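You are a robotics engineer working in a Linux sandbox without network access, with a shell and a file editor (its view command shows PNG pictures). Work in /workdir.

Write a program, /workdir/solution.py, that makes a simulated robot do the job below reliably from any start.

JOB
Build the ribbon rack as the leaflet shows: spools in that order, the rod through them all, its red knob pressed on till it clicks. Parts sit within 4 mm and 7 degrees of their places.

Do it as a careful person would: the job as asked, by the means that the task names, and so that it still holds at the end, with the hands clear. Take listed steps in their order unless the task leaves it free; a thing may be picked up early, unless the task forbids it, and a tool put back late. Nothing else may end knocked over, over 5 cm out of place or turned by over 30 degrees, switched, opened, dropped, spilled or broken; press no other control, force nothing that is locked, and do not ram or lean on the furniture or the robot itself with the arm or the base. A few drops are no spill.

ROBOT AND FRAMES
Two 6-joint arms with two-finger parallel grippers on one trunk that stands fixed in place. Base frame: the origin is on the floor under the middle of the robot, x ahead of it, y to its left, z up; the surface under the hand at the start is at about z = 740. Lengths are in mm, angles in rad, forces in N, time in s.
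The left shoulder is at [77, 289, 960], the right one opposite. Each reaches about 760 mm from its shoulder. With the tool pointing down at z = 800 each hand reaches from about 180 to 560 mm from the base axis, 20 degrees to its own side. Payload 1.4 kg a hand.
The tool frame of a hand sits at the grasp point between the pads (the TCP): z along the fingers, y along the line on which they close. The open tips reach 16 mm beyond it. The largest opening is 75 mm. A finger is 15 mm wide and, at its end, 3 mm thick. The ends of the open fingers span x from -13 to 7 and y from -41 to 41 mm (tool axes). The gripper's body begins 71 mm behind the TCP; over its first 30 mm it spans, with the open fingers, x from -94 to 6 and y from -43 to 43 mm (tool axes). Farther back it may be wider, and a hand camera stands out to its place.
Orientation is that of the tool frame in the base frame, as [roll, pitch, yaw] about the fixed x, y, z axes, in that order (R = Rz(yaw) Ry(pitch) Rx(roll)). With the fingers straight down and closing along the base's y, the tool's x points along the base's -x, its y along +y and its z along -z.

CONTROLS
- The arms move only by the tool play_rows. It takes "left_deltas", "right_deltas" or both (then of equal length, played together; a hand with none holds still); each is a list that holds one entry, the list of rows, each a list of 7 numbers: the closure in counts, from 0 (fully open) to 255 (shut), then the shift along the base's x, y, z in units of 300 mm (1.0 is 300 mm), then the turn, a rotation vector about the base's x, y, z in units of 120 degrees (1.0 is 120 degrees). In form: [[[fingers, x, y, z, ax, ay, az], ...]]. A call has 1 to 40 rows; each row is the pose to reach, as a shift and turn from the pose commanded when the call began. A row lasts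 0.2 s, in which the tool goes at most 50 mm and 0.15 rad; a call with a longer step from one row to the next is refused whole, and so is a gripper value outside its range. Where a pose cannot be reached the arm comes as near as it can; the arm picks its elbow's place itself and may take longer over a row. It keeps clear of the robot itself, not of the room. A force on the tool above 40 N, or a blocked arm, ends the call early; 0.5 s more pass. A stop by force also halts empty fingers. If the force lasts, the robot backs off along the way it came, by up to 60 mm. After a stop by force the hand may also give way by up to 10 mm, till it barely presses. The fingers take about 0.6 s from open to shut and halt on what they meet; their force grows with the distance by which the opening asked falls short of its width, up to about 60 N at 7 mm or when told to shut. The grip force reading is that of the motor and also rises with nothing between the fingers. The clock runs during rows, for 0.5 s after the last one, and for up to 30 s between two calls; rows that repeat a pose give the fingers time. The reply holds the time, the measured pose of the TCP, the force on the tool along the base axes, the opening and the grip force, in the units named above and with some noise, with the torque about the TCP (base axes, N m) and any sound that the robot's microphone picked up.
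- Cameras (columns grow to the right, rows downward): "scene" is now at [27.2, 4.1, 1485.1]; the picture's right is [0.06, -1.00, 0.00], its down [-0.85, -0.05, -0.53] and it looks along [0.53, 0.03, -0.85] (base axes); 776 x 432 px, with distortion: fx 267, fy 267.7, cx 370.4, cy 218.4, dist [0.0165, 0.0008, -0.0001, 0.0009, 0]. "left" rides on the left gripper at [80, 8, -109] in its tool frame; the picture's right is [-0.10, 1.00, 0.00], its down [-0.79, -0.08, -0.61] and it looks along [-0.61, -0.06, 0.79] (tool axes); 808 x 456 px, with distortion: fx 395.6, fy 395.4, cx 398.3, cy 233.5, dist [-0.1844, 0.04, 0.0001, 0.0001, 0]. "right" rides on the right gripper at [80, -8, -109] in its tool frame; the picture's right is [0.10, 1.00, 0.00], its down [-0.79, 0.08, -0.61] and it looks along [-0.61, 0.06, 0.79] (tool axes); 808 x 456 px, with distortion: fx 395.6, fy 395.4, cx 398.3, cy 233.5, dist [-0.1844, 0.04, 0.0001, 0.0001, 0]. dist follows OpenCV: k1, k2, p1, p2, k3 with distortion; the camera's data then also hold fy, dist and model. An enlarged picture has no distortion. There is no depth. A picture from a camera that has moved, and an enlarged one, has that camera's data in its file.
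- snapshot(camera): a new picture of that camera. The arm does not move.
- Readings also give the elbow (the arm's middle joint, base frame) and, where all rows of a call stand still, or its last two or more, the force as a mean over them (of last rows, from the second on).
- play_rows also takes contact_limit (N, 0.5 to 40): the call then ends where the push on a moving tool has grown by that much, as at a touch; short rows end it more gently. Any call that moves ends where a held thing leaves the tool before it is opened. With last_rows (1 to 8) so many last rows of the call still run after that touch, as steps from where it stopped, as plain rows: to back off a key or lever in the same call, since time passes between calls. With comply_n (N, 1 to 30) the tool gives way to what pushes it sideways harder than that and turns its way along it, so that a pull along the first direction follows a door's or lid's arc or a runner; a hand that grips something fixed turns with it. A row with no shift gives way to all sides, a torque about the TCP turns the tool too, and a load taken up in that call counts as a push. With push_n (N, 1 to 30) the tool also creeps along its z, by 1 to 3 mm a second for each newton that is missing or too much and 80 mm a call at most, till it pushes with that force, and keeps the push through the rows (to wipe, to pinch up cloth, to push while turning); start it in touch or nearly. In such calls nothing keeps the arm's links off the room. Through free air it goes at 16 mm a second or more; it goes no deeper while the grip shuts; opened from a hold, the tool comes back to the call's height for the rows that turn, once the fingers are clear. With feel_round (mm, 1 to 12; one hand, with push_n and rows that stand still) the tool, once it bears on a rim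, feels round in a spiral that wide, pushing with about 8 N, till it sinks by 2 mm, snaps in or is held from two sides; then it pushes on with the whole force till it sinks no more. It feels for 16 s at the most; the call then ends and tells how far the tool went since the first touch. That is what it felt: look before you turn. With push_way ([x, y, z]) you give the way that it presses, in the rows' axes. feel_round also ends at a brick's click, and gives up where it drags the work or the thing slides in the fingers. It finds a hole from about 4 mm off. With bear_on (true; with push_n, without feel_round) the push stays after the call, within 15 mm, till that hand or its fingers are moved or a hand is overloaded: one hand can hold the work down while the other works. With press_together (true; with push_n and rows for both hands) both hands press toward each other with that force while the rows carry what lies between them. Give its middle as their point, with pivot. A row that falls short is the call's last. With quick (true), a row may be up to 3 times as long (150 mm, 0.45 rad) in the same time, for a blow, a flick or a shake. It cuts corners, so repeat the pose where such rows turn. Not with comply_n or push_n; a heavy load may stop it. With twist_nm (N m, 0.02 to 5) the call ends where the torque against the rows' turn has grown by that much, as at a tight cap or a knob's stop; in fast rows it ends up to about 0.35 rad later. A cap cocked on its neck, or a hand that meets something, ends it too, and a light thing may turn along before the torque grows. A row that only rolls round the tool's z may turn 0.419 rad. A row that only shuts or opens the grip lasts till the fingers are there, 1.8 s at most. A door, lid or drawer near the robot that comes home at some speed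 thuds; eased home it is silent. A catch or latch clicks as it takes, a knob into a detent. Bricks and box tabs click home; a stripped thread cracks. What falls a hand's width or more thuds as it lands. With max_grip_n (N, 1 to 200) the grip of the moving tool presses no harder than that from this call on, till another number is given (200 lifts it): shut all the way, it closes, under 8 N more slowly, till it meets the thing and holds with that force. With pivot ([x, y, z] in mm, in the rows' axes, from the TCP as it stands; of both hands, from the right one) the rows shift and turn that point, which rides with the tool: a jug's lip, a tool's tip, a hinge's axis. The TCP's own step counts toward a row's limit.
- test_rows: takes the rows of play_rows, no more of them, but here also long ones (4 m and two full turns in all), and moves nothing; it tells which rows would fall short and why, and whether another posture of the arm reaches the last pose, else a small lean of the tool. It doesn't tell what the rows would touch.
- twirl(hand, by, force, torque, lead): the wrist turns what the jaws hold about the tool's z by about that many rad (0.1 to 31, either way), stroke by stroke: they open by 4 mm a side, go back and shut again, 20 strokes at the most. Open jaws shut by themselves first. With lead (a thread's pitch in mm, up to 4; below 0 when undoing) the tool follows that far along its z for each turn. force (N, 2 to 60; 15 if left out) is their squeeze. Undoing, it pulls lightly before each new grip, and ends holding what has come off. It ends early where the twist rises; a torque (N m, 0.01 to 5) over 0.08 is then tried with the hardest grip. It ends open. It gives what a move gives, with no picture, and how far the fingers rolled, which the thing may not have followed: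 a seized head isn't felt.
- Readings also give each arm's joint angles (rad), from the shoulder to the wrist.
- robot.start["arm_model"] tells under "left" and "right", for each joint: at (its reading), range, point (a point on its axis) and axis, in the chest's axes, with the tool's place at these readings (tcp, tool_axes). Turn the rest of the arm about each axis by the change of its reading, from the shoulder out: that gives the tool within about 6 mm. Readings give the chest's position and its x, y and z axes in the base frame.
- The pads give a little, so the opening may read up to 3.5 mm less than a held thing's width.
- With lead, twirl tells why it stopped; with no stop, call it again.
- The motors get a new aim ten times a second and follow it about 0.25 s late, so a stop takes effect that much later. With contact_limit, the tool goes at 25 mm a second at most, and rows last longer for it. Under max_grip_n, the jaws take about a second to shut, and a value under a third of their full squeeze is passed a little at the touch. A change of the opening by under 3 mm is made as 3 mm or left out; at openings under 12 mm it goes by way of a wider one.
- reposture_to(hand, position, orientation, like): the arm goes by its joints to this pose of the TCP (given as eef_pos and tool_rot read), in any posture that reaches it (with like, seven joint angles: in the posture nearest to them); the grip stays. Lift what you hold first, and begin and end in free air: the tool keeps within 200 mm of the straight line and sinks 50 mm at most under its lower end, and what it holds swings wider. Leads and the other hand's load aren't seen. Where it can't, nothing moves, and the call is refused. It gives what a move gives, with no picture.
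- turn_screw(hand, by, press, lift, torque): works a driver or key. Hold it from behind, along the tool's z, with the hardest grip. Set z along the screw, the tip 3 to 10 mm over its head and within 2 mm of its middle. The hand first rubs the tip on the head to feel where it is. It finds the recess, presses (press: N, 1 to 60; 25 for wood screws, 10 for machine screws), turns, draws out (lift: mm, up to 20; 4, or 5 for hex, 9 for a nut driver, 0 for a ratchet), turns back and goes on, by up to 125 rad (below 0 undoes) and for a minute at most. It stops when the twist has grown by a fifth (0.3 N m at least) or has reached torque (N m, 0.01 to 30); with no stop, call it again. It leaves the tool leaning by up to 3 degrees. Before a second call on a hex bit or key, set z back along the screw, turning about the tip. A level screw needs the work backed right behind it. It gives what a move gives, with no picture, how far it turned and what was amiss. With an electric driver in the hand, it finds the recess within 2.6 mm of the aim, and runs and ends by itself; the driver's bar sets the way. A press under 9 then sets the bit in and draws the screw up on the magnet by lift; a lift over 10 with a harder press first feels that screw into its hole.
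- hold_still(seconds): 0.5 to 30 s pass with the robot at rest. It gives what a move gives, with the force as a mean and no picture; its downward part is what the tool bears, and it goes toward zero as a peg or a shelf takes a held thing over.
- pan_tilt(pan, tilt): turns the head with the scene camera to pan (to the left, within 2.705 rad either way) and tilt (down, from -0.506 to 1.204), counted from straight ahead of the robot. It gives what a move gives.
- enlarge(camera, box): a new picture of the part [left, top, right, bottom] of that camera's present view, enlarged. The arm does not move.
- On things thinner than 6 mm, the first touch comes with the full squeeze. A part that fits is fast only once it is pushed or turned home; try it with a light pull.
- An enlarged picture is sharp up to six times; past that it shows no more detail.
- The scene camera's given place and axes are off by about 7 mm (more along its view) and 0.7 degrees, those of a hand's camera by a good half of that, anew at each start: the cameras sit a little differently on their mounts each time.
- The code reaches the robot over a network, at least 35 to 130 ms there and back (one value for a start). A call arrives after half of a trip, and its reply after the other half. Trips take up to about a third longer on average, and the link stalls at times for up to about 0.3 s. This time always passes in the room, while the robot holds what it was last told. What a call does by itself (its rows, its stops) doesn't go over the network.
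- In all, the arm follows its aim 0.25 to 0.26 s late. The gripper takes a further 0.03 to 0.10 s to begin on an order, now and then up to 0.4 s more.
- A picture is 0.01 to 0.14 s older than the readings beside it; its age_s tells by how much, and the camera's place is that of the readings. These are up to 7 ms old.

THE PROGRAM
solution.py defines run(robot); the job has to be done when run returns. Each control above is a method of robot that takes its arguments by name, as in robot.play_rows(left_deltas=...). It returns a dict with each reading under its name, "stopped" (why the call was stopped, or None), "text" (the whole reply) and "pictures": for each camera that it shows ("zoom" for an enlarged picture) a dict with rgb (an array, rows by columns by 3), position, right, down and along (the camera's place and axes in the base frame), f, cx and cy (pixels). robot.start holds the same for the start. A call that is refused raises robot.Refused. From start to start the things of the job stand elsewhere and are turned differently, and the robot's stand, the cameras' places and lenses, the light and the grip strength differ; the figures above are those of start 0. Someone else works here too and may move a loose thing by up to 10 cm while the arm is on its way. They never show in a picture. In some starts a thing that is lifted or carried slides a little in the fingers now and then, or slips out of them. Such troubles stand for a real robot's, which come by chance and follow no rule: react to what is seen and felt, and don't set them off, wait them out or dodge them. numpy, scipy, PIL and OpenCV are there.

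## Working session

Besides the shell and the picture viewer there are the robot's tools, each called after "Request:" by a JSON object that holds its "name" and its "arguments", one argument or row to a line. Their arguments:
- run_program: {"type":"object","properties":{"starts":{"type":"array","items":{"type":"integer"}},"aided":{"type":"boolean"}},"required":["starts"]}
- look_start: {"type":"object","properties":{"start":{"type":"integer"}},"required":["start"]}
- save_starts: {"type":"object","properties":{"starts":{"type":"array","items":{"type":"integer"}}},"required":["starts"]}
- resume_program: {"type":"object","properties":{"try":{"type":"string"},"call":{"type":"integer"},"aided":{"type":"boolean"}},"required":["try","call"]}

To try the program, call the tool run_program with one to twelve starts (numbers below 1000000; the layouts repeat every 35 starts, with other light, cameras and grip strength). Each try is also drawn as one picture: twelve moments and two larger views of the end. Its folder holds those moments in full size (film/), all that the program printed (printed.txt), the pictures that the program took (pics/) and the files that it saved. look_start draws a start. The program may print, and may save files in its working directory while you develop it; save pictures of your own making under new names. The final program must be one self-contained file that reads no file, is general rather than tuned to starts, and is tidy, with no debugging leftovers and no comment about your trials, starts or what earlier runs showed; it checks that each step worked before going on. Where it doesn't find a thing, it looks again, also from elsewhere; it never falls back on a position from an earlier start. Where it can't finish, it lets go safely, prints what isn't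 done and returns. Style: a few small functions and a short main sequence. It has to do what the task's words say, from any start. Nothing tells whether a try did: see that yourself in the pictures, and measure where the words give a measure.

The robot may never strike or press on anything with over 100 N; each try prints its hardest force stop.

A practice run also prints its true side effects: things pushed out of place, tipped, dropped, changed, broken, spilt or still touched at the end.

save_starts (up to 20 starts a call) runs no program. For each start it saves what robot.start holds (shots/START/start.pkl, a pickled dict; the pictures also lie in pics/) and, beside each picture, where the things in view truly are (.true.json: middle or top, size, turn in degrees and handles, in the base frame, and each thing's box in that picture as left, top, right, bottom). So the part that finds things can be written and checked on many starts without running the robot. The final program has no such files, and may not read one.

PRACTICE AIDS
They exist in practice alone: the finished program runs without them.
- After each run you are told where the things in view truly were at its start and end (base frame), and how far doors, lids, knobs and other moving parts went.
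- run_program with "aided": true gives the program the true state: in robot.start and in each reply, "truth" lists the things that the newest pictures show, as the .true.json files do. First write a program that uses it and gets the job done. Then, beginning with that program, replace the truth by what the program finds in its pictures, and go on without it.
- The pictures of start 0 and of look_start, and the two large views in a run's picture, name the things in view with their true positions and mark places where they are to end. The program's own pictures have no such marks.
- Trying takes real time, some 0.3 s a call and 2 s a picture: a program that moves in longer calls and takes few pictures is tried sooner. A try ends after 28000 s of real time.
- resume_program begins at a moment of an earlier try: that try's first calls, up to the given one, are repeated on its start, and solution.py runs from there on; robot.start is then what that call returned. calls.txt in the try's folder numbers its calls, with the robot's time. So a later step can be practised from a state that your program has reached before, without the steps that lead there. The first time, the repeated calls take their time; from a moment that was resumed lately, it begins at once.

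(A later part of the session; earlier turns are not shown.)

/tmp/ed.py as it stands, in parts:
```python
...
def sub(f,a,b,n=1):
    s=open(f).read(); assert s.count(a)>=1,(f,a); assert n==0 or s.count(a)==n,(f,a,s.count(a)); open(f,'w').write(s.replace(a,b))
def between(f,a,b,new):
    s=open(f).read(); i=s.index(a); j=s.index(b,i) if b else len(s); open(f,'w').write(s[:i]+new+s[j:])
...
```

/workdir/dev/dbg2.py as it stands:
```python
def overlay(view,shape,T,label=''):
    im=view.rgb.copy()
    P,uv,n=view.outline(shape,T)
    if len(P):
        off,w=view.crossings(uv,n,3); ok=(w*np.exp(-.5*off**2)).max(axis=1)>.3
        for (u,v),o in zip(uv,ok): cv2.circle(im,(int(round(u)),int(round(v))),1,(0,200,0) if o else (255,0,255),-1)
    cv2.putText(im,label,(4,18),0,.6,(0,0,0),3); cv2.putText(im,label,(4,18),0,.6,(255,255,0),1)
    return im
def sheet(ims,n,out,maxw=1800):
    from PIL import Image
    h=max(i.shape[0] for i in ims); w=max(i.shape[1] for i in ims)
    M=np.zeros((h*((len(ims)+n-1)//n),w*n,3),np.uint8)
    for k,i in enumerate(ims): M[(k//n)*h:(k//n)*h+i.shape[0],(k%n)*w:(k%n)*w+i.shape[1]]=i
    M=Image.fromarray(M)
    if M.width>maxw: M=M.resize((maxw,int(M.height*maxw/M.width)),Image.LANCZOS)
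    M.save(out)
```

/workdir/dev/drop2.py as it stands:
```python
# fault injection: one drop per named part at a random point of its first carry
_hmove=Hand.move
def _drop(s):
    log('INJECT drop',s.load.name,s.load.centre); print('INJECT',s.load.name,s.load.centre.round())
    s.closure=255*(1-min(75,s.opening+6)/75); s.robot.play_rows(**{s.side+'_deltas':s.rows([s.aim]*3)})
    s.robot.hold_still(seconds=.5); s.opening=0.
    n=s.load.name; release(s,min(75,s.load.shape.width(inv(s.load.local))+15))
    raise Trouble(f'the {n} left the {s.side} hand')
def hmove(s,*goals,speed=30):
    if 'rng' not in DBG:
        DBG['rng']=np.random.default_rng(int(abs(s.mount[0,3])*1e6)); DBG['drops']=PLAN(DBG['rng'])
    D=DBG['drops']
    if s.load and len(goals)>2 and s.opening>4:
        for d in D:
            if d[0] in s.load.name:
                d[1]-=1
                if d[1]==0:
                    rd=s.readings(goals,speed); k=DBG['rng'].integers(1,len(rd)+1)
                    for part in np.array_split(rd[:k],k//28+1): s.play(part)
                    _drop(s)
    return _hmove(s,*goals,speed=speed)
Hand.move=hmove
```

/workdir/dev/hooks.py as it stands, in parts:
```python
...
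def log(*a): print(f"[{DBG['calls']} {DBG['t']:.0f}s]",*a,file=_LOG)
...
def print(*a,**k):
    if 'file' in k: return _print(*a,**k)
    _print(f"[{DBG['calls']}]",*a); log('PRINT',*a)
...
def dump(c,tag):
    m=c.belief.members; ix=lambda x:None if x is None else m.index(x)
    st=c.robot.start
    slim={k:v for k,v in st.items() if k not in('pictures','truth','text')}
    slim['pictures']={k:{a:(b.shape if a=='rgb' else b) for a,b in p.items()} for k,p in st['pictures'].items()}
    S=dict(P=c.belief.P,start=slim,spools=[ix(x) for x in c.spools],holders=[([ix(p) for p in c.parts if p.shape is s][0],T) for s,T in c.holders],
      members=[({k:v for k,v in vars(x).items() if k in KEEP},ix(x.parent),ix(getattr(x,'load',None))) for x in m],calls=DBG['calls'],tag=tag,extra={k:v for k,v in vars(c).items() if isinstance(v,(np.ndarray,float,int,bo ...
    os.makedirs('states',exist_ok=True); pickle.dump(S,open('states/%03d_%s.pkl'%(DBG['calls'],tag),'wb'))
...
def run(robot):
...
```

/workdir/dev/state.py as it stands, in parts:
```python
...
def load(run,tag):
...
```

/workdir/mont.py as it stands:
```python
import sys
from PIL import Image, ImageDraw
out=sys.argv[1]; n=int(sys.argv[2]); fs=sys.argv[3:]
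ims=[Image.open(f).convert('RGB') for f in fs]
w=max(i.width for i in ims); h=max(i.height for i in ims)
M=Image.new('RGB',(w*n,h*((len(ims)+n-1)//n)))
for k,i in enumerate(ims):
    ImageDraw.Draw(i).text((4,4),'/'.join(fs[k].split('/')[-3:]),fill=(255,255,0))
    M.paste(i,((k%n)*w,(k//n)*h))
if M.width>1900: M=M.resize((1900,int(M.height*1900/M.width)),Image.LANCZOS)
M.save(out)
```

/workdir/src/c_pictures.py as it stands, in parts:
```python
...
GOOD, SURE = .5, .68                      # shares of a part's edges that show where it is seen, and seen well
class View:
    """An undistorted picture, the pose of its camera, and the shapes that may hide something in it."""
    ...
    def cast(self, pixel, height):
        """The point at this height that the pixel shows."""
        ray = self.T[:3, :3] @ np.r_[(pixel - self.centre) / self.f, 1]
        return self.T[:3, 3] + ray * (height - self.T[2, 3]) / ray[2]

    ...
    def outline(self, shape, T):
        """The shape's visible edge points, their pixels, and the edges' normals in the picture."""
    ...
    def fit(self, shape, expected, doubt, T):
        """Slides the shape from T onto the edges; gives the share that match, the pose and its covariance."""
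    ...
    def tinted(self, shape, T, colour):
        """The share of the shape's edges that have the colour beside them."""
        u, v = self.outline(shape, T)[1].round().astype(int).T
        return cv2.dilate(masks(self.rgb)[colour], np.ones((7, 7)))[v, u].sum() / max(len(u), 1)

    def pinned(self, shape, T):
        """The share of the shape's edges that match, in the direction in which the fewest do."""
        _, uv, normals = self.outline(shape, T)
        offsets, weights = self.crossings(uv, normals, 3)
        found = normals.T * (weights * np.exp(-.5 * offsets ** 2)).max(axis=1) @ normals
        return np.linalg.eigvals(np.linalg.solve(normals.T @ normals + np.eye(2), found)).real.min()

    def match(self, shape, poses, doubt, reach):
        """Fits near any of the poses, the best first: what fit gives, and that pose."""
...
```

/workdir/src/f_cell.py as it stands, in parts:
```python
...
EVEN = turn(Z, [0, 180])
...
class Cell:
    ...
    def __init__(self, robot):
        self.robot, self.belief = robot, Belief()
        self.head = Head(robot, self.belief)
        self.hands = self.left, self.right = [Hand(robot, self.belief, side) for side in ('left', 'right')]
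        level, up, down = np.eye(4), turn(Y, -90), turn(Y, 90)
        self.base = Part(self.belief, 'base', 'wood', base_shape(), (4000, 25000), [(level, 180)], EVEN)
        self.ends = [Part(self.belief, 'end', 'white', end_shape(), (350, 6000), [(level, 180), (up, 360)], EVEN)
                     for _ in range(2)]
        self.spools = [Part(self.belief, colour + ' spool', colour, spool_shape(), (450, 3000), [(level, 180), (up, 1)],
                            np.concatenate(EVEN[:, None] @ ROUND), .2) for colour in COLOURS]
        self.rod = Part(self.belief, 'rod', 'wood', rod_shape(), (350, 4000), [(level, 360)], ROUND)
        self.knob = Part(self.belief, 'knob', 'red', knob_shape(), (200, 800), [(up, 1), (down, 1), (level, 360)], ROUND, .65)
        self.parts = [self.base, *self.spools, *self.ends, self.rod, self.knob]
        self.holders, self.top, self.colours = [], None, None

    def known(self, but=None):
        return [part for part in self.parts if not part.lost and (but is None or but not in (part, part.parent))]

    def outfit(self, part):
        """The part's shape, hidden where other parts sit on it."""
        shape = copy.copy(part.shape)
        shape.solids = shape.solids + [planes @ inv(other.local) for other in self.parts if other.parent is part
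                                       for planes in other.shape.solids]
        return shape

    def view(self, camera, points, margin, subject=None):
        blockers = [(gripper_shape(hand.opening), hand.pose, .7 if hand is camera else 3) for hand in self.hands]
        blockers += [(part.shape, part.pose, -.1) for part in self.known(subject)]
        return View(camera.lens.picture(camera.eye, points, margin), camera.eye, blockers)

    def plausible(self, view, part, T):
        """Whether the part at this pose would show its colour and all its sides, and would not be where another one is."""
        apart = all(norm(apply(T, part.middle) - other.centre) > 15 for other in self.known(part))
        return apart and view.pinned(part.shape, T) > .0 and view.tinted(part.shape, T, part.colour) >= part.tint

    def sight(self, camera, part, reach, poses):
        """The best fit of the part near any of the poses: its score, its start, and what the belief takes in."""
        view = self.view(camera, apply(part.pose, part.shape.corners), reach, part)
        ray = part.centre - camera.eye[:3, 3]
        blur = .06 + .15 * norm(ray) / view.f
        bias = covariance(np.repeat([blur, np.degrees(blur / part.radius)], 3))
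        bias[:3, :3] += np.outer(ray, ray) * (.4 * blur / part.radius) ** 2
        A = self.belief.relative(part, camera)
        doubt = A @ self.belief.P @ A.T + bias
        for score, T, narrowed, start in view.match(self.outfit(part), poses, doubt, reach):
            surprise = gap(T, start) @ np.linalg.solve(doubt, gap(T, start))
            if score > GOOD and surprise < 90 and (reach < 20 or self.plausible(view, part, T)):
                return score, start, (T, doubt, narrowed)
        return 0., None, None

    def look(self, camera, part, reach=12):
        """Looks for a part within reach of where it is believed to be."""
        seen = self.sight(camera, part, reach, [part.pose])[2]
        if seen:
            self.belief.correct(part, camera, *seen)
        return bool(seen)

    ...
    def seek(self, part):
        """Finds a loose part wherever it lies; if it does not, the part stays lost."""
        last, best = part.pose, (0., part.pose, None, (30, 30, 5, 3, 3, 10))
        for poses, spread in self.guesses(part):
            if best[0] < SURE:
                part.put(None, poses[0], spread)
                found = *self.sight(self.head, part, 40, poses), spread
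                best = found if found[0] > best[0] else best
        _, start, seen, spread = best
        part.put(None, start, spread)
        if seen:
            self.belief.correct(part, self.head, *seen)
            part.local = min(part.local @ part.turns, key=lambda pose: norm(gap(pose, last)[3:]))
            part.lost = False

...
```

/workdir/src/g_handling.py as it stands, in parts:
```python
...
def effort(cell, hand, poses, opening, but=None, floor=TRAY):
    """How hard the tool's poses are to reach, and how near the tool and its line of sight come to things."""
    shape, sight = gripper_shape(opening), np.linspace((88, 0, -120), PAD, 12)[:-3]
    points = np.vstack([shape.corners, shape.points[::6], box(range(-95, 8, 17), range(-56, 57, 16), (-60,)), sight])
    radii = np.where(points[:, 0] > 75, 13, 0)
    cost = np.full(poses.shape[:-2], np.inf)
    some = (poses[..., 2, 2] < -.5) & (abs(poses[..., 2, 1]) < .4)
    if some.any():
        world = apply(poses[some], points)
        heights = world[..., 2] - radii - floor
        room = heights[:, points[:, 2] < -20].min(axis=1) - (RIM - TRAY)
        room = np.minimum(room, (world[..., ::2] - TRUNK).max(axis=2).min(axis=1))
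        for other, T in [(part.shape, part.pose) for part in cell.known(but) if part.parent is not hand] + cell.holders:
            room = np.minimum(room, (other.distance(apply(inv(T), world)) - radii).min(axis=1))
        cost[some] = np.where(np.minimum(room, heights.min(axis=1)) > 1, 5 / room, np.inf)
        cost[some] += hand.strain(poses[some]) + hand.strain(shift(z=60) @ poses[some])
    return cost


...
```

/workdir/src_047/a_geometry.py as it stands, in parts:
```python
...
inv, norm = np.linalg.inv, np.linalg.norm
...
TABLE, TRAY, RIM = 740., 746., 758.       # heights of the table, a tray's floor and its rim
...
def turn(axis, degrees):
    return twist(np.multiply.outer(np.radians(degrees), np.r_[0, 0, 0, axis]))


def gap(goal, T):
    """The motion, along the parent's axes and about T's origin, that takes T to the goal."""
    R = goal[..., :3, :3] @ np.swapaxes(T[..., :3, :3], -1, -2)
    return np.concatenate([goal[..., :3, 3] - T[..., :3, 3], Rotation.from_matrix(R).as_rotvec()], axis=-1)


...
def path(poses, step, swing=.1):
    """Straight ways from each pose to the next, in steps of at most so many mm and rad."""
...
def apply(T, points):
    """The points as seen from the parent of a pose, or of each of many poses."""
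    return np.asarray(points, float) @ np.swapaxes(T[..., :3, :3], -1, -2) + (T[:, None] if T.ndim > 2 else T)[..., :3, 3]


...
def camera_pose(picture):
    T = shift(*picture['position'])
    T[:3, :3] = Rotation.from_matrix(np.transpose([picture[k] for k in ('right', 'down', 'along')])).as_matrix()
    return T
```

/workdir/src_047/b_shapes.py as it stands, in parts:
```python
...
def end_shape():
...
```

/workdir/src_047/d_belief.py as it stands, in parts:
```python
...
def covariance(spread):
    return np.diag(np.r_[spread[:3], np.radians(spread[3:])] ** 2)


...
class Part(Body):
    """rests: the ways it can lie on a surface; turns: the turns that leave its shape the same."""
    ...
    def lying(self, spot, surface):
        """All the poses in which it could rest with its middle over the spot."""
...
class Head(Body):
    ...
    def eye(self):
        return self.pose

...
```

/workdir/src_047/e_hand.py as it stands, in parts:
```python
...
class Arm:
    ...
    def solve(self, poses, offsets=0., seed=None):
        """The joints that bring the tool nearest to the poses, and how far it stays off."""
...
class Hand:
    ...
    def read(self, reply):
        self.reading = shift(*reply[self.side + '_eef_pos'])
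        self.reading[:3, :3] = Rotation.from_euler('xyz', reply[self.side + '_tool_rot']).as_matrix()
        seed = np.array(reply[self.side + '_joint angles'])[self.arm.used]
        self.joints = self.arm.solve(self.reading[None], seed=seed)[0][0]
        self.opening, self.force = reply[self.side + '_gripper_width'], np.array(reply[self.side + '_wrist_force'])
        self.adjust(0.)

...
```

```bash
cd /workdir && head -80 runs/055_start73/log.txt; ls runs/055_start73 runs/055_start73/pics | head -40
```

```text
[0 0s] >> get_ready
[9 9s]      pinned 0.68 1688
[9 9s]      tint wood 0.99
[9 9s]  look 1 head base ok 0.78 0.78 [ 9.2  0.6 -3.7 -0.1  0.1  2. ] chi 0
[10 9s]      pinned 0.7 543
[10 9s]      tint red 0.49
[10 9s]  look 2 head red spool ok 0.74 0.74 [-1.5 -9.1 -4.   0.2 -0.  -7.3] chi 1
[11 9s]      pinned 0.8 533
[11 9s]      tint yellow 0.4
[11 9s]  look 3 head yellow spool ok 0.81 0.81 [  0.4 -11.1  -7.1   0.2  -0.   -7.3] chi 2
[12 9s]      pinned 0.78 541
[12 9s]      tint teal 0.48
[12 9s]  look 4 head teal spool ok 0.78 0.78 [-0.8 -8.5 -6.3  0.3 -0.   6.2] chi 2
[13 9s]      pinned 0.78 535
[13 9s]      tint purple 0.49
[13 9s]  look 5 head purple spool ok 0.80 0.80 [-0.6 -5.9 -5.3  0.3 -0.  -7.2] chi 2
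[14 9s]      pinned 0.59 264
[14 9s]      tint white 0.96
[14 9s]  look 6 head end ok 0.72 0.72 [-4.1  9.7 -3.5 -0.9 -2.8 -4.7] chi 2
[15 9s]  look 7 head end FAIL 0.26 0.25 [ 29.  -14.2  -2.6   1.5  -2.9  10.9] chi 4
[16 9s]  look 8 head end FAIL 0.13 0.13 [ 34.6 -12.2  -0.9   0.3  -8.3   0.3] chi 9
[17 9s]      pinned 0.58 263
[17 9s]      tint white 0.78
[17 9s]  look 9 head end ok 0.65 0.65 [-9.7 14.   3.6  1.4  3.4 -5. ] chi 3
[18 9s]  look 10 head end FAIL 0.35 0.34 [28.4 -8.3 -0.9  0.8 -4.3  0.3] chi 3
[19 9s]      pinned 0.04 65
[19 9s]      tint white 0.0
[19 9s]  look 11 head end ok 0.51 0.49 [-12.   35.5  -0.   -0.4   0.7   2.9] chi 2
[20 9s]  look 12 head end FAIL 0.43 0.39 [-18.2  56.9   0.8  -2.2   5.4  15.1] chi 10
[21 9s]      pinned 0.44 181
[21 9s]      tint white 0.0
[21 9s]  look 13 head end ok 0.70 0.68 [-14.6  29.8   5.5  -2.8  -4.9   6.6] chi 2
[22 9s]      pinned 0.66 335
[22 9s]      tint wood 0.98
[22 9s]  look 14 head rod ok 0.80 0.80 [ -0.3 -11.   -0.1  -0.4  -0.   -3.5] chi 0
[23 9s]      pinned 0.7 149
[23 9s]      tint red 0.99
[23 9s]  look 15 head knob ok 0.78 0.65 [ 6.2 -2.3 -2.3  0.1  0.5  0. ] chi 0
[23 9s] >> study_base
[24 9s]   = label_votes -0.047
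[26 26s]      pinned 0.65 1296
[26 26s]      tint wood 1.0
[26 26s]  look 16 right base ok 0.70 0.41 [  2.2 -19.9  -6.1  -2.3   1.9   0.5] chi 7
[27 26s]   = label_votes 0.055
[29 29s]      pinned 0.66 1376
[29 29s]      tint wood 1.0
[29 29s]  look 17 right base ok 0.72 0.37 [-1.3 -0.6 -0.8 -0.1  0.2  0.2] chi 1
[30 29s]   = label_votes -0.025
[32 34s]      pinned 0.71 1127
[32 34s]      tint wood 1.0
[32 34s]  look 18 right base ok 0.77 0.42 [ 5.6 -1.6  1.5  0.2 -0.4 -0.5] chi 7
[33 34s]   = label_votes -0.042
[36 43s]      pinned 0.81 1449
[36 43s]      tint wood 1.0
[36 43s]  look 19 left base ok 0.80 0.33 [  3.3 -30.   21.1  -4.7  -4.4   0.2] chi 25
[36 43s]   = label_votes 0.0
[38 46s]      pinned 0.73 1334
[38 46s]      tint wood 1.0
[38 46s]  look 20 left base ok 0.75 0.34 [-0.2 -7.7 -1.6 -0.6  0.1 -0.2] chi 20
[38 46s]   = label_votes 0.0
[40 50s]      pinned 0.77 1451
[40 50s]      tint wood 1.0
[40 50s]  look 21 left base ok 0.78 0.30 [ 0.5  5.1  2.6  0.8 -0.1  0.4] chi 13
[41 50s]   = label_votes -0.039
[42 54s] >> set_base
[43 54s]   = work_place (array([380., -12., 742.]), -80)
[43 54s] >> relay base   
[43 54s]   = choose ('left', 'base', 11.13, 'z', array([ -0.,   0., -10.]), 'yaw', 21, 'to', array([400., -12., 742.]), array([10.,  2.,  0.]))
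[43 54s]   = choose ('left', 'base', 14.06, 'z', array([ -0.,   0., -10.]), 'yaw', 21, 'to', array([400., -12., 742.]), array([10.,  2.,  0.]))
[43 54s]   = choose ('right', 'base', inf, 'z', array([ -0.,   0., -10.]), 'yaw', 111, 'to', array([380., -12., 742.]), array([  2., -10.,   0.]))
[43 54s]   = choose ('right', 'base', inf, 'z', array([ -0.,   0., -10.]), 'yaw', 111, 'to', array([380., -12., 742.]), array([  2., -10.,   0.]))
[43 54s] >> fetch left base  75
[47 62s]      pinned 0.75 1438
[47 62s]      tint wood 0.99
[47 62s]  look 22 left base ok 0.81 0.45 [-2.1  0.5 -5.7 -0.2  0.1 -0.1] chi 6
[49 64s]  look 23 left base ok 0.77 0.29 [-1.7 -2.1 -0.3 -0.  -0.1 -0.2] chi 9
[51 67s]  look 24 left base ok 0.80 0.35 [ 0.2 -0.4  1.1  0.  -0.2 -0. ] chi 3
[53 68s]  look 25 left base ok 0.80 0.34 [-0.8  0.4 -0.5  0.   0.1  0. ] chi 1
[55 72s]    grip left 58.9
[58 78s]  look 26 left base ok 0.81 0.43 [-0.3 -0.  -0.  -0.4 -0.  -0.1] chi 0
runs/055_start73:
calls.txt
film
film.png
log.txt
looks
overview102.png
overview122.png
overview138.png
overview155.png
overview43.png
overview8.png
pics
printed.txt
solution.py
states

runs/055_start73/pics:
000_left.json
000_left.png
000_right.json
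000_right.png
000_scene.json
000_scene.png
004_zoom.json
004_zoom.png
005_zoom.json
005_zoom.png
007_scene.json
007_scene.png
008_zoom.json
008_zoom.png
009_zoom.json
009_zoom.png
010_zoom.json
010_zoom.png
011_zoom.json
011_zoom.png
012_zoom.json
012_zoom.png
```

```bash
cd /workdir && cd runs/055_start73 && python3 ../../mont.py /tmp/m.png 3 overview8.png looks/006.jpg looks/007.jpg looks/009.jpg looks/011.jpg looks/013.jpg
```

```text
(no output)
```

View /tmp/m.png

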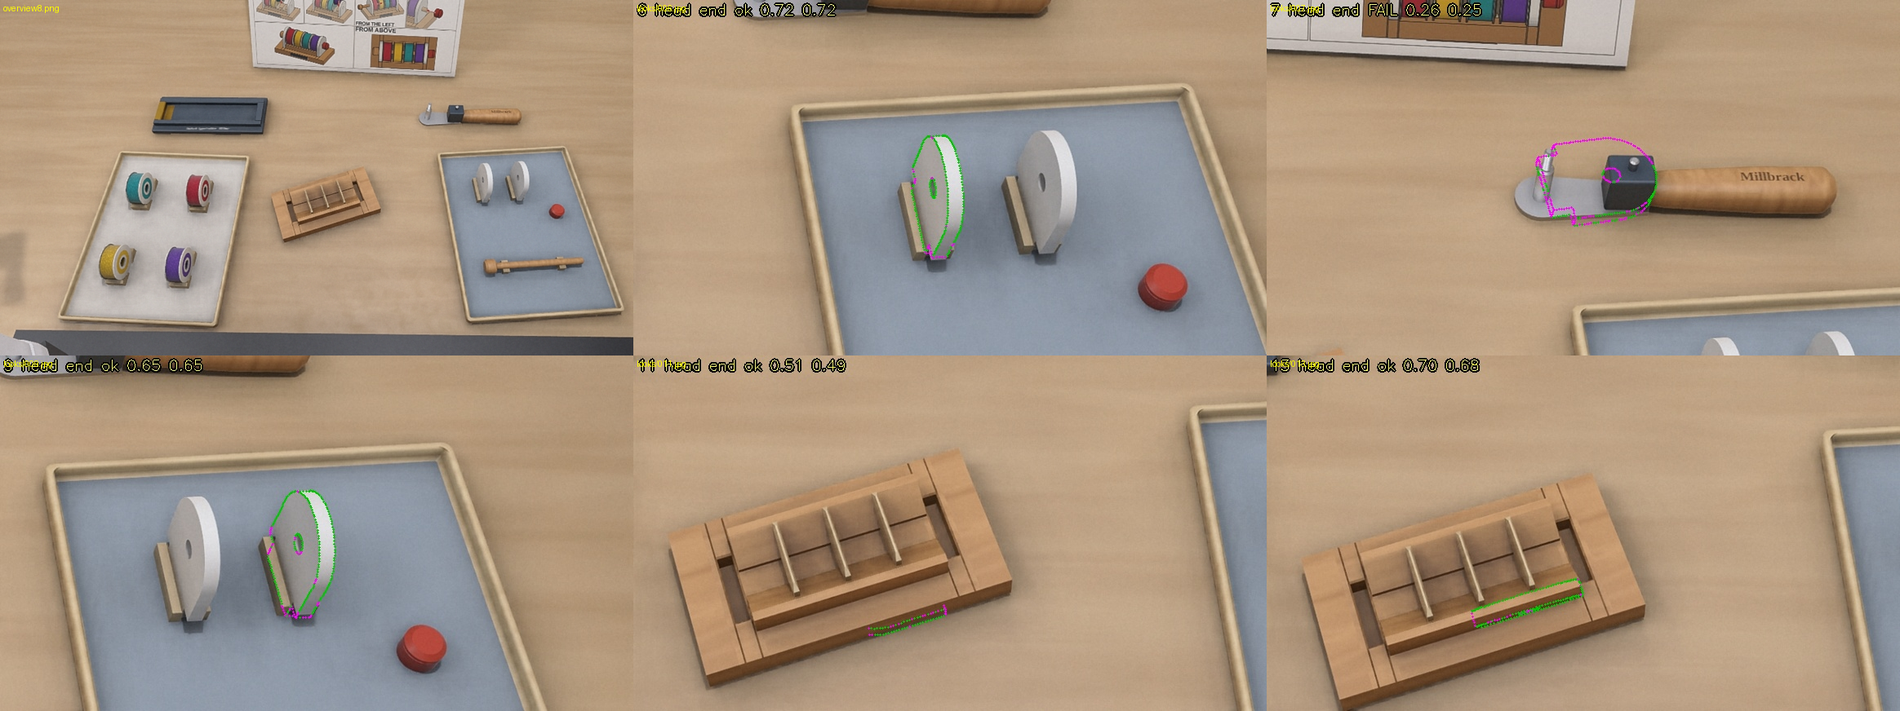

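```bash
cd /workdir && cat dev/fake.py; ls shots | tr '\n' ' '; ls shots/3 shots/3/pics; cat runs/055_start73/pics/014_zoom.json; python3 -c "
import json;d=json.load(open('shots/3/pics/000_scene.true.json'));print(d if not isinstance(d,list) else [ (t['name'],t.get('centre')) for t in d])" | cut -c1-1500
```

```text
import pickle,time,sys,glob
for f in sorted(glob.glob('/workdir/src/*.py')): exec(compile(open(f).read(),f,'exec'))
np.set_printoptions(precision=2,suppress=True,linewidth=170)
from PIL import Image
exec(open('/workdir/dev/dbg2.py').read())
0 1 10 11 12 13 14 15 16 17 18 19 2 20 21 22 23 24 25 26 27 28 29 3 30 31 32 33 34 4 5 6 7 8 9 shots/3:
pics
start.pkl

shots/3/pics:
000_left.json
000_left.png
000_left.true.json
000_right.json
000_right.png
000_right.true.json
000_scene.json
000_scene.png
000_scene.true.json
{"position": [28.1, 0.1, 1485.9], "right": [0.0009, -1.0, 0.0], "down": [-0.8415, -0.0008, -0.5402], "along": [0.5402, 0.0005, -0.8415], "f": 1840.6, "cx": 1104.4, "cy": -206.7, "age_s": 0.029}{'time_s': 0.0, 'things': [{'name': 'ribbon rack base', 'centre': [401.0, 58.0, 759.0], 'size': [170.0, 88.0, 39.0], 'yaw': 110.0, 'tilt': 0, 'foot_top_z': [740.0, 779.0], 'box': [311, 227, 374, 270]}, {'name': 'red ribbon spool', 'centre': [410.0, 273.0, 773.0], 'size': [54.0, 54.0, 24.0], 'yaw': -2.0, 'tilt': 90, 'foot_top_z': [746.0, 801.0], 'box': [262, 237, 276, 256]}, {'name': 'yellow ribbon spool', 'centre': [284.0, 378.0, 773.0], 'size': [54.0, 54.0, 24.0], 'yaw': -2.0, 'tilt': 90, 'foot_top_z': [746.0, 801.0], 'box': [214, 281, 234, 303]}, {'name': 'teal ribbon spool', 'centre': [414.0, 373.0, 773.0], 'size': [54.0, 54.0, 24.0], 'yaw': -2.0, 'tilt': 90, 'foot_top_z': [746.0, 801.0], 'box': [235, 243, 243, 258]}, {'name': 'purple ribbon spool', 'centre':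 [280.0, 278.0, 773.0], 'size': [54.0, 54.0, 24.0], 'yaw': -2.0, 'tilt': 90, 'foot_top_z': [746.0, 801.0], 'box': [253, 280, 270, 301]}, {'name': 'white rack end', 'centre': [428.0, -212.0, 781.0], 'size': [8.0, 56.0, 70.0], 'yaw': -86.0, 'tilt': 0, 'foot_top_z': [746.0, 816.0], 'box': [426, 214, 435, 237]}, {'name': 'white rack end', 'centre': [433.0, -271.0, 781.0], 'size': [8.0, 56.0, 70.0], 'yaw': -86.0, 'tilt': 0, 'foot_top_z': [746.0, 816.0], 'box': [444, 212, 456, 234]}, {'name': 'wooden ribbon rod', 'centre': [293.0, -277.0, 760.0], 'size': [22.0, 22.0, 158.0], 'yaw': -82.0, 'tilt': 90, 'foot_top_z': [749.0, 771.0], 'box': [435, 262, 490, 276]}, {'name': 'red end knob', 'centre': [388.0, -335.0, 754.0], 'size':
```

```bash
cd /workdir && for s in 71 78 79; do echo == $s; cat runs/055_start$s/printed.txt | cut -c1-150 | head -20; done
```

```text
== 71
[129] INJECT end [400. 172. 872.]
[133] Trouble: the end left the right hand.
[152] Trouble: the end is not where it was expected.
[172] Trouble: the end is not where it was expected.
[190] Trouble: the end is not where it was expected.
[208] Trouble: the end is not where it was expected.
[208] Not done: second end, spool 1, spool 2, spool 3, spool 4, rod, knob, last look.
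[210] VERDICT BAD [237.1 371.4 387.5 331.8 292.1 263.3   0.9 156.2]
== 78
[162] INJECT end [ 500. -139.  871.]
[166] Trouble: the end left the right hand.
[185] Trouble: the end is not where it was expected.
[204] Trouble: the end is not where it was expected.
[223] Trouble: the end is not where it was expected.
[243] Trouble: the end is not where it was expected.
[243] Not done: second end, spool 1, spool 2, spool 3, spool 4, rod, knob, last look.
[246] VERDICT BAD [257.4 336.5 390.3 292.  260.7 267.7   0.3 109.6]
== 79
[74] INJECT end [ 495. -116.  868.]
[78] Trouble: the end left the right hand.
[99] Trouble: the end is not where it was expected.
[119] Trouble: the end is not where it was expected.
[139] Trouble: the end is not where it was expected.
[159] Trouble: the end is not where it was expected.
[159] Not done: first end, second end, spool 1, spool 2, spool 3, spool 4, rod, knob, last look.
[162] VERDICT BAD [190.3 304.9 328.3 264.  258.8 242.2 166.7 204.5]
```

```bash
cd /workdir && for s in 71 78 79; do grep -n "PRINT Trouble: the end left" -A40 runs/055_start$s/log.txt | grep -E "head end|pinned|tint" | tail -9| cut -c1-120; done
```

```text
159-[142 182s]      pinned 0.76 539
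160-[142 182s]      tint purple 0.48
162-[143 182s]      pinned 0.46 252
163-[143 182s]      tint white 0.94
164-[143 182s]  look 59 head end ok 0.71 0.62 [-5.4 -0.7  2.4 -0.4  0.  -2.7] chi 0
165-[144 182s]      pinned 0.55 335
166-[144 182s]      tint wood 0.99
168-[145 182s]      pinned 0.69 148
169-[145 182s]      tint red 1.0
184-[177 218s]  look 74 head end FAIL 0.36 0.32 [ 49.5 -25.4   1.2  -0.2  -0.4  -2.5] chi 4
185-[178 218s]  look 75 head end FAIL 0.44 0.42 [ 1.1  5.8  0.3 -4.9  0.8  2.5] chi 3
186-[179 218s]  look 76 head end FAIL 0.48 0.42 [-4.5 25.4 -0.4 -9.4  0.1 -6.8] chi 11
187-[180 218s]      pinned 0.64 337
188-[180 218s]      tint wood 0.88
190-[181 218s]      pinned 0.79 147
191-[181 218s]      tint red 1.0
201-[190 237s]      pinned 0.67 1688
202-[190 237s]      tint wood 0.55
114-[90 111s]      tint white 1.0
115-[90 111s]  look 34 head end ok 0.63 0.45 [-11.8   5.4   3.8  -3.2  -1.2   1.9] chi 2
116-[91 111s]  look 35 head end FAIL 0.29 0.29 [ 19.1 -10.7   3.   -4.4  -3.8  -2.8] chi 5
117-[92 111s]  look 36 head end FAIL 0.81 0.74 [-1.2  0.4 -1.  -0.1 -0.5 17.3] chi 3
118-[93 111s]  look 37 head end FAIL 0.77 0.43 [-1.3  0.7  1.4  0.9  2.4 -0. ] chi 1
119-[94 111s]      pinned 0.63 337
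120-[94 111s]      tint wood 0.99
122-[95 111s]      pinned 0.72 148
123-[95 111s]      tint red 1.0
```

```bash
cd /workdir && python3 mont.py /tmp/m.png 3 runs/055_start71/looks/059.jpg runs/055_start78/looks/073.jpg runs/055_start78/looks/075.jpg runs/055_start79/looks/034.jpg runs/055_start79/looks/036.jpg runs/055_start78/looks/074.jpg
```

```text
(no output)
```

View /tmp/m.png

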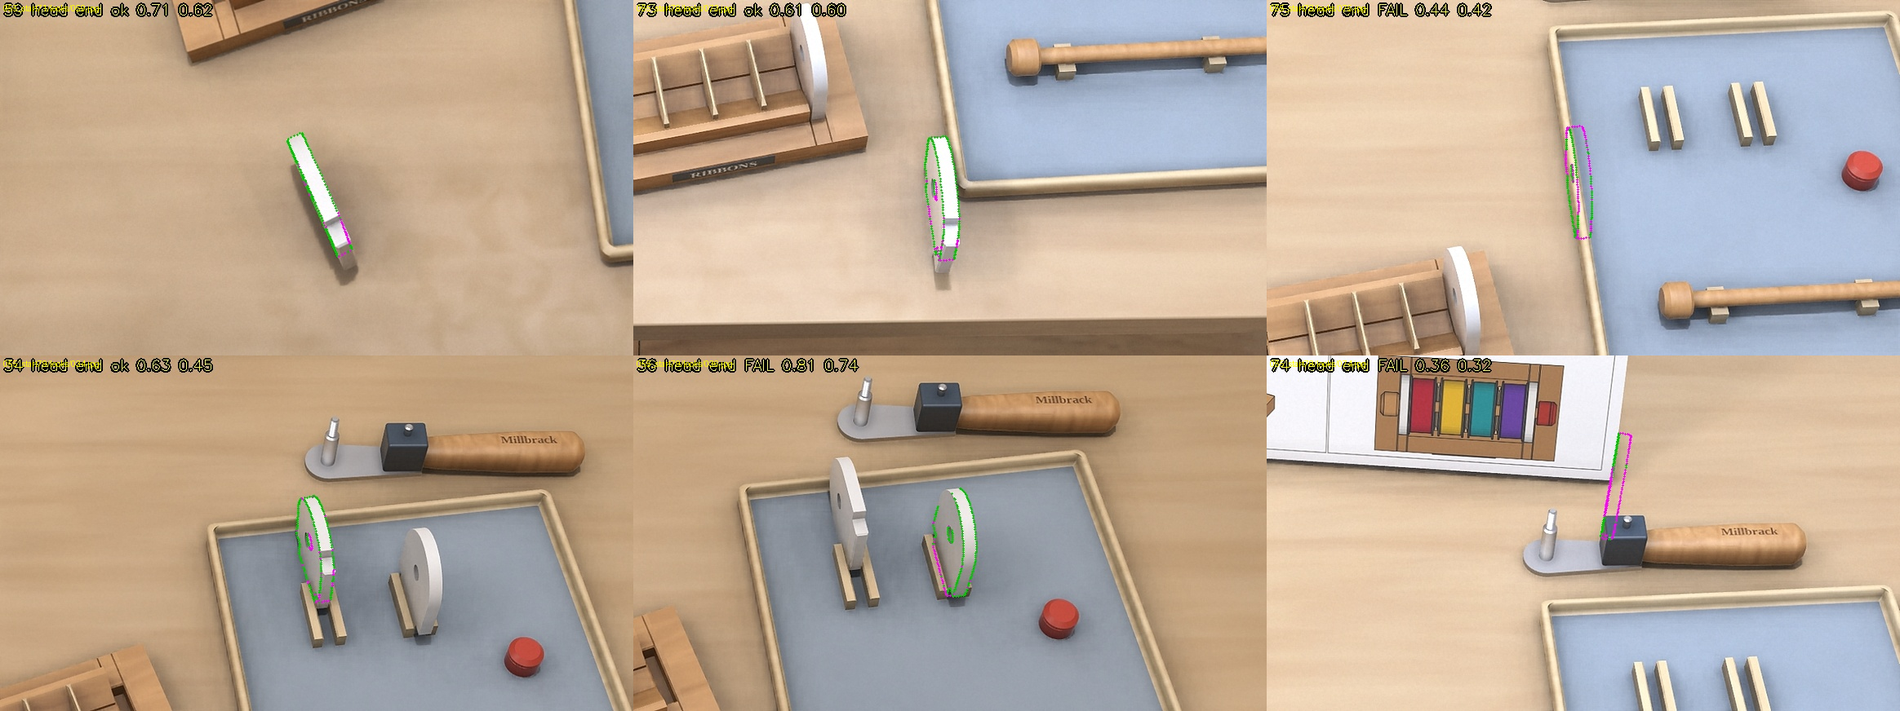

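```bash
cd /workdir && cat > /tmp/e1.py <<'EOF'
exec(open('/workdir/dev/fake.py').read())
import json,re,os
from multiprocessing import Pool
def one(run):
    try: L=open(run+'/log.txt').read().split('>> study_base')[0]
    except: return []
    st=int(run.split('start')[1]); tr=json.load(open(f'/workdir/shots/{st%35}/pics/000_scene.true.json'))['things']
    ends=[np.array(t['centre']) for t in tr if t['name']=='white rack end']
    out=[]
    class B:
        def join(s,m): pass
    part=Part(B(),'end','white',end_shape(),(0,1),[(np.eye(4),180),(turn(Y,-90),360),(turn(X,90),360)],EVEN)
    for c in re.findall(r'\[(\d+) \d+s\]  look \d+ head end',L):
        f=f'{run}/pics/{int(c):03d}_zoom'
        if not os.path.exists(f+'.json'): continue
        p=json.load(open(f+'.json')); p['rgb']=np.array(Image.open(f+'.png').convert('RGB'))
        v=View(p,camera_pose(p)); spot=v.cast(v.size/2,TRAY+30)
        fits=v.match(part.shape,part.lying(spot,TRAY-1),covariance((30,30,8,3,3,10)),40)
        seen=[]
        for s,T,_,_ in fits:
            if s<.45: continue
            m=apply(T,part.middle); d=min(norm((m-e)[:2]) for e in ends) if ends else 99
            good=d<22 and T[2,2]>.97 and abs(T[1,0])>.9
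            if good in seen: continue
            seen.append(good)
            out.append((os.path.basename(run),int(c),good,round(d),s,v.pinned(part.shape,T),len(v.outline(part.shape,T)[0]),v.tinted(part.shape,T,'white')))
    return out
if __name__=='__main__':
    runs=[r for r in sorted(glob.glob('/workdir/runs/0[45]*'))][-110:]
    with Pool(2) as P: R=sum(P.map(one,runs),[])
    pickle.dump(R,open('/tmp/R.pkl','wb'))
    for g in (True,False):
        A=np.array([r[4:] for r in R if r[2]==g]); print(g,len(A)); print(np.percentile(A,[0,2,10,50,90,98,100],axis=0))
EOF
time OMP_NUM_THREADS=1 python3 /tmp/e1.py
```

```text
True 87
[[  0.6    0.49 247.     0.3 ]
 [  0.62   0.54 251.88   0.47]
 [  0.65   0.57 256.     0.72]
 [  0.76   0.67 263.     0.89]
 [  0.83   0.74 264.     0.97]
 [  0.87   0.84 264.     1.  ]
 [  0.88   0.88 265.     1.  ]]
False 63
[[  0.45   0.03 253.     0.  ]
 [  0.45   0.11 255.48   0.  ]
 [  0.46   0.31 261.     0.63]
 [  0.53   0.43 274.     0.86]
 [  0.69   0.51 280.     0.94]
 [  0.72   0.58 281.76   0.96]
 [  0.73   0.61 285.     1.  ]]
real	0m38.655s
user	1m10.514s
sys	0m1.304s
```

```bash
cd /workdir && python3 -c "
import pickle,collections
R=pickle.load(open('/tmp/R.pkl','rb'))
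D=collections.defaultdict(dict)
for r in R: D[r[:2]][r[2]]=r[3:]
f=lambda r:'d%d s%.2f p%.2f n%d t%.2f'%r
print(len({k[0] for k in D}))
for k,v in D.items():
    if False in v and (True not in v or v[False][1]>v[True][1]-.12): print(k, f(v[True]) if True in v else '-', '|', f(v[False]))
"
```

```text
55
('042_start35', 106) - | d310 s0.59 p0.37 n268 t0.00
('043_start44', 14) - | d24 s0.70 p0.58 n263 t0.93
('043_start49', 16) d12 s0.83 p0.83 n256 t1.00 | d16 s0.71 p0.26 n268 t0.96
('045_start54', 15) - | d22 s0.72 p0.61 n264 t0.87
('052_start63', 18) - | d281 s0.73 p0.45 n267 t0.69
('052_start63', 23) - | d354 s0.46 p0.06 n253 t1.00
('053_start66', 19) - | d376 s0.54 p0.03 n255 t0.00
('053_start81', 15) - | d28 s0.66 p0.53 n264 t0.96
('053_start81', 20) - | d214 s0.45 p0.27 n285 t0.00
('053_start81', 21) - | d219 s0.48 p0.41 n266 t0.00
('053_start81', 22) - | d28 s0.66 p0.55 n264 t0.94
('053_start84', 15) d4 s0.70 p0.69 n255 t1.00 | d13 s0.62 p0.58 n272 t0.90
('053_start84', 16) d4 s0.70 p0.69 n255 t1.00 | d13 s0.62 p0.56 n270 t0.91
```

```bash
cd /workdir && grep -n "head end" runs/052_start63/log.txt | head -12; python3 mont.py /tmp/m.png 3 runs/052_start63/pics/018_zoom.png runs/053_start81/pics/021_zoom.png runs/042_start35/pics/106_zoom.png
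```

```text
39:[18 10s]  look 10 head end ok 0.77 0.75 [-17.2  10.9  -0.6   0.1  -0.   -7.9] chi 1
40:[19 10s]  look 11 head end FAIL 0.27 0.27 [10.5 -8.  -0.4 -0.7  2.2  3.8] chi 1
41:[20 10s]  look 12 head end ok 0.66 0.65 [-13.4  10.9  -6.1  -1.2  -3.5   2.3] chi 3
42:[21 10s]  look 13 head end FAIL 0.39 0.24 [ -6.5 -33.2   0.3  -1.1   2.4   2.5] chi 2
43:[22 10s]  look 14 head end FAIL 0.45 0.28 [45.7 43.7  0.2  6.9 -0.9  4.5] chi 10
44:[23 10s]  look 15 head end FAIL 0.23 0.21 [56.  69.9  1.2 -0.5 -0.8 -3.9] chi 9
424:[487 586s]  look 243 head end ok 0.91 0.30 [0.4 0.1 0.3 0.4 0.1 0.2] chi 0
427:[489 586s]  look 245 head end ok 0.76 0.76 [ 0.  -0.5  0.1  0.9  0.3  0.4] chi 1
```

View /tmp/m.png

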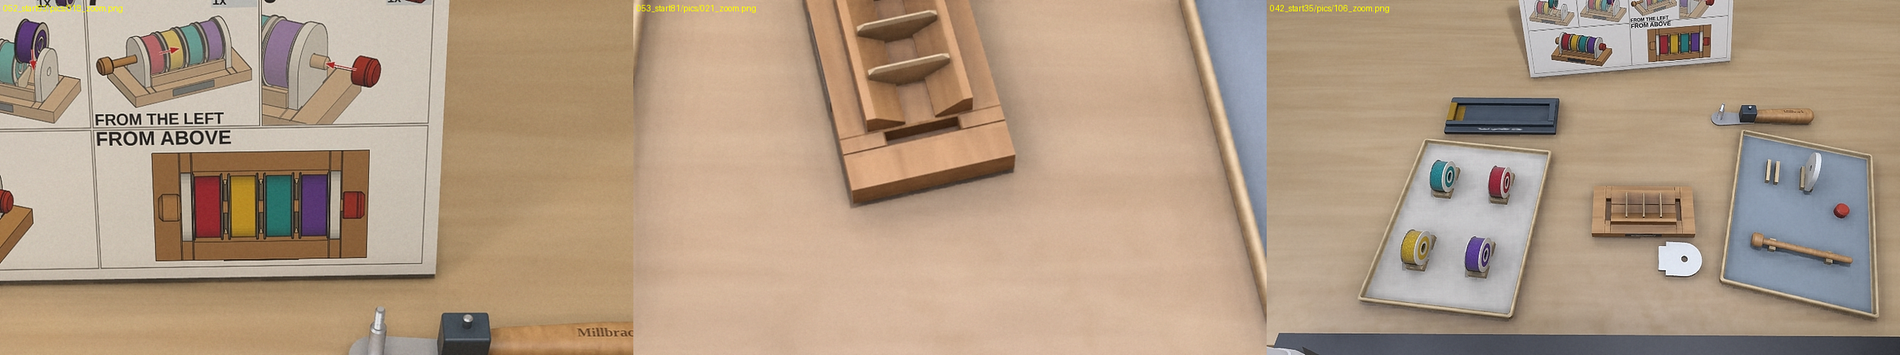

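```bash
cd /workdir && python3 - <<'EOF'
import re,glob,collections,json,numpy as np
D=collections.defaultdict(list)
for f in glob.glob('runs/055*/log.txt'):
    p=t=None
    for l in open(f):
        m=re.search(r'pinned (\S+) (\d+)',l)
        if m: p=float(m[1])
        m=re.search(r'tint \S+ (\S+)',l)
        if m: t=float(m[1])
        m=re.search(r' look \d+ (\w+) (.*?) (ok|FAIL) (\S+)',l)
        if m:
            if p is not None and m[3]=='ok': D[(m[1]=='head',m[2].split()[-1])].append((p,float(m[4]),t))
            p=None
for k,v in sorted(D.items()): print(k,len(v),sorted(v)[:7])
for s in range(35):
    T=json.load(open(f'shots/{s}/pics/000_scene.true.json'))['things']
    print([ (t['centre'][0],t['size']) for t in T if 'leaflet' in t['name'] or 'sheet' in t['name'] or 'instr' in t['name']],[t['centre'][0] for t in T if 'end' in t['name'][-3:]],end='; ') if s%4==0 else 0
print([t['name'] for t in T])
EOF
```

```text
(False, 'base') 58 [(0.55, 0.67, 0.92), (0.56, 0.68, 0.97), (0.57, 0.66, 0.97), (0.58, 0.68, 0.95), (0.59, 0.69, 0.94), (0.62, 0.67, 1.0), (0.63, 0.69, 0.99)]
(False, 'end') 19 [(0.4, 0.52, 0.56), (0.5, 0.76, 0.88), (0.55, 0.61, 0.89), (0.6, 0.71, 0.93), (0.66, 0.78, 0.73), (0.67, 0.8, 0.92), (0.67, 0.81, 0.88)]
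(False, 'knob') 3 [(0.8, 0.83, 0.86), (0.82, 0.85, 1.0), (0.83, 0.85, 0.87)]
(False, 'rod') 6 [(0.5, 0.73, 0.9), (0.55, 0.74, 1.0), (0.59, 0.78, 1.0), (0.64, 0.75, 0.99), (0.71, 0.85, 1.0), (0.75, 0.85, 0.99)]
(False, 'spool') 16 [(0.72, 0.73, 0.33), (0.73, 0.75, 0.39), (0.74, 0.77, 0.4), (0.75, 0.76, 0.37), (0.75, 0.77, 0.42), (0.76, 0.8, 0.39), (0.77, 0.78, 0.41)]
(True, 'base') 34 [(0.58, 0.71, 0.92), (0.58, 0.71, 0.92), (0.58, 0.71, 0.93), (0.59, 0.71, 0.92), (0.6, 0.76, 0.83), (0.62, 0.77, 0.91), (0.65, 0.76, 0.93)]
(True, 'end') 65 [(0.0, 0.67, 0.3), (0.0, 0.82, 0.0), (0.0, 0.84, 0.19), (0.0, 0.86, 0.0), (0.0, 0.88, 0.0), (0.04, 0.51, 0.0), (0.06, 0.51, 0.0)]
(True, 'knob') 34 [(0.67, 0.75, 1.0), (0.68, 0.76, 1.0), (0.69, 0.76, 1.0), (0.69, 0.77, 0.99), (0.69, 0.78, 1.0), (0.69, 0.79, 0.99), (0.7, 0.78, 0.99)]
(True, 'rod') 35 [(0.24, 0.56, 0.38), (0.54, 0.74, 1.0), (0.55, 0.75, 0.99), (0.55, 0.75, 1.0), (0.55, 0.76, 0.99), (0.56, 0.75, 0.99), (0.59, 0.77, 0.97)]
(True, 'spool') 135 [(0.61, 0.79, 0.33), (0.62, 0.73, 0.6), (0.62, 0.77, 0.54), (0.62, 0.77, 0.55), (0.62, 0.77, 0.55), (0.63, 0.73, 0.6), (0.63, 0.74, 0.54)]
[] [464.0, 450.0]; [] [477.0, 483.0]; [] [563.0, 566.0]; [] [595.0, 580.0]; [] [569.0, 566.0]; [] [523.0, 529.0]; [] [436.0, 427.0]; [] [439.0, 450.0]; [] [459.0, 443.0]; ['ribbon rack base', 'red ribbon spool', 'yellow ribbon spool', 'teal ribbon spool', 'purple ribbon spool', 'white rack end', 'white rack end', 'wooden ribbon rod', 'red end knob', 'ribbon spool tray', 'ribbon rod tray', 'iron type holder', 'roller handle']
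```

```bash
cd /workdir && python3 - <<'EOF'
import json,numpy as np
E=[];H=[]
for s in range(35):
    T=json.load(open(f'shots/{s}/pics/000_scene.true.json'))['things']
    E.append(max(t['centre'][0] for t in T if t['name'] in('white rack end','red ribbon spool','teal ribbon spool','yellow ribbon spool','purple ribbon spool')))
    H.append(max([t['centre'][0] for t in T if t['name'] in('iron type holder','roller handle')],default=0))
print(sorted(E)); print(sorted(H))
EOF
grep -B2 -E "look .* head rod ok 0.56" runs/055*/log.txt | head
```

```text
[433.0, 438.0, 443.0, 450.0, 459.0, 464.0, 464.0, 465.0, 467.0, 467.0, 480.0, 483.0, 490.0, 492.0, 495.0, 495.0, 508.0, 512.0, 516.0, 517.0, 519.0, 530.0, 534.0, 534.0, 540.0, 541.0, 546.0, 566.0, 569.0, 571.0, 587.0, 595.0, 595.0, 598.0, 607.0]
[0, 0, 0, 0, 0, 0, 0, 0, 0, 0, 0, 0, 0, 0, 590.0, 590.0, 590.0, 590.0, 590.0, 590.0, 590.0, 590.0, 590.0, 590.0, 640.0, 640.0, 640.0, 640.0, 640.0, 640.0, 640.0, 640.0, 640.0, 640.0, 690.0]
runs/055_start72/log.txt-[17 4s]      pinned 0.24 325
runs/055_start72/log.txt-[17 4s]      tint wood 0.38
runs/055_start72/log.txt:[17 4s]  look 10 head rod ok 0.56 0.52 [ 22.1 -37.3  -4.9   5.6   0.6   0.9] chi 6
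```

```bash
cd /workdir && cat /tmp/ed.py && cat > /tmp/p1.py <<'EOF'
exec(open('/tmp/ed.py').read())
between(F,"    def plausible(","    def sight(",'''    def merit(self, view, part, T):
        """A bound for the score of a part sought far: it has to show its colour and all its sides, apart from the others."""
        apart = all(norm(apply(T, part.middle) - other.centre) > 15 for other in self.known(part))
        tinted = view.tinted(part.shape, T, part.colour) >= part.tint
        return view.pinned(self.outfit(part), T) + .1 if apart and tinted else 0.

''')
between(F,"        for score, T, narrowed, start in view.match(","    def look(",'''        fits = [(GOOD, None, None)]
        for score, T, narrowed, start in view.match(self.outfit(part), poses, doubt, reach):
            if score > GOOD and gap(T, start) @ np.linalg.solve(doubt, gap(T, start)) < 90:
                fits.append((score if reach < 20 else min(score, self.merit(view, part, T)), start, (T, doubt, narrowed)))
        return max(fits, key=lambda fit: fit[0])

''')
sub(F,"last, best = part.pose, (0., part.pose,","last, best = part.pose, (GOOD, part.pose,")
sub(F,"level, up, down = np.eye(4), turn(Y, -90), turn(Y, 90)","level, up, down, aside = np.eye(4), turn(Y, -90), turn(Y, 90), turn(X, 90)")
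sub(F,"""(350, 6000), [(level, 180), (up, 360)], EVEN)
                     for _ in range(2)]""","""(350, 6000), [(level, 180), (up, 360), (aside, 360)], EVEN)
                     for _ in range(2)]""")
sub(G,"5 / room, np.inf)","5 / np.maximum(room, 1), np.inf)")
EOF
python3 /tmp/p1.py && sed -n 30,62p src/f_cell.py && cat > /tmp/p.py <<'EOF'
def PLAN(r): return [['end',r.integers(1,4)]]
_fs=fit_spool
def fit_spool(cell,k): raise SystemExit
def _r2(robot,_r=run):
    try: _r(robot)
    except SystemExit: print('reached spools')
run=_r2
EOF
./build.sh dev/drop2.py /tmp/p.py
```

```text
import re
def sub(f,a,b,n=1):
    s=open(f).read(); assert s.count(a)>=1,(f,a); assert n==0 or s.count(a)==n,(f,a,s.count(a)); open(f,'w').write(s.replace(a,b))
def between(f,a,b,new):
    s=open(f).read(); i=s.index(a); j=s.index(b,i) if b else len(s); open(f,'w').write(s[:i]+new+s[j:])
A,B,C,D,E_,F,G,H,M=['/workdir/src/'+x for x in ('a_geometry.py','b_shapes.py','c_pictures.py','d_belief.py','e_hand.py','f_cell.py','g_handling.py','h_steps.py','z_main.py')]
    def outfit(self, part):
        """The part's shape, hidden where other parts sit on it."""
        shape = copy.copy(part.shape)
        shape.solids = shape.solids + [planes @ inv(other.local) for other in self.parts if other.parent is part
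                                       for planes in other.shape.solids]
        return shape

    def view(self, camera, points, margin, subject=None):
        blockers = [(gripper_shape(hand.opening), hand.pose, .7 if hand is camera else 3) for hand in self.hands]
        blockers += [(part.shape, part.pose, -.1) for part in self.known(subject)]
        return View(camera.lens.picture(camera.eye, points, margin), camera.eye, blockers)

    def merit(self, view, part, T):
        """A bound for the score of a part sought far: it has to show its colour and all its sides, apart from the others."""
        apart = all(norm(apply(T, part.middle) - other.centre) > 15 for other in self.known(part))
        tinted = view.tinted(part.shape, T, part.colour) >= part.tint
        return view.pinned(self.outfit(part), T) + .1 if apart and tinted else 0.

    def sight(self, camera, part, reach, poses):
        """The best fit of the part near any of the poses: its score, its start, and what the belief takes in."""
        view = self.view(camera, apply(part.pose, part.shape.corners), reach, part)
        ray = part.centre - camera.eye[:3, 3]
        blur = .06 + .15 * norm(ray) / view.f
        bias = covariance(np.repeat([blur, np.degrees(blur / part.radius)], 3))
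        bias[:3, :3] += np.outer(ray, ray) * (.4 * blur / part.radius) ** 2
        A = self.belief.relative(part, camera)
        doubt = A @ self.belief.P @ A.T + bias
        fits = [(GOOD, None, None)]
        for score, T, narrowed, start in view.match(self.outfit(part), poses, doubt, reach):
            if score > GOOD and gap(T, start) @ np.linalg.solve(doubt, gap(T, start)) < 90:
                fits.append((score if reach < 20 else min(score, self.merit(view, part, T)), start, (T, doubt, narrowed)))
        return max(fits, key=lambda fit: fit[0])

1621 solution.py
```

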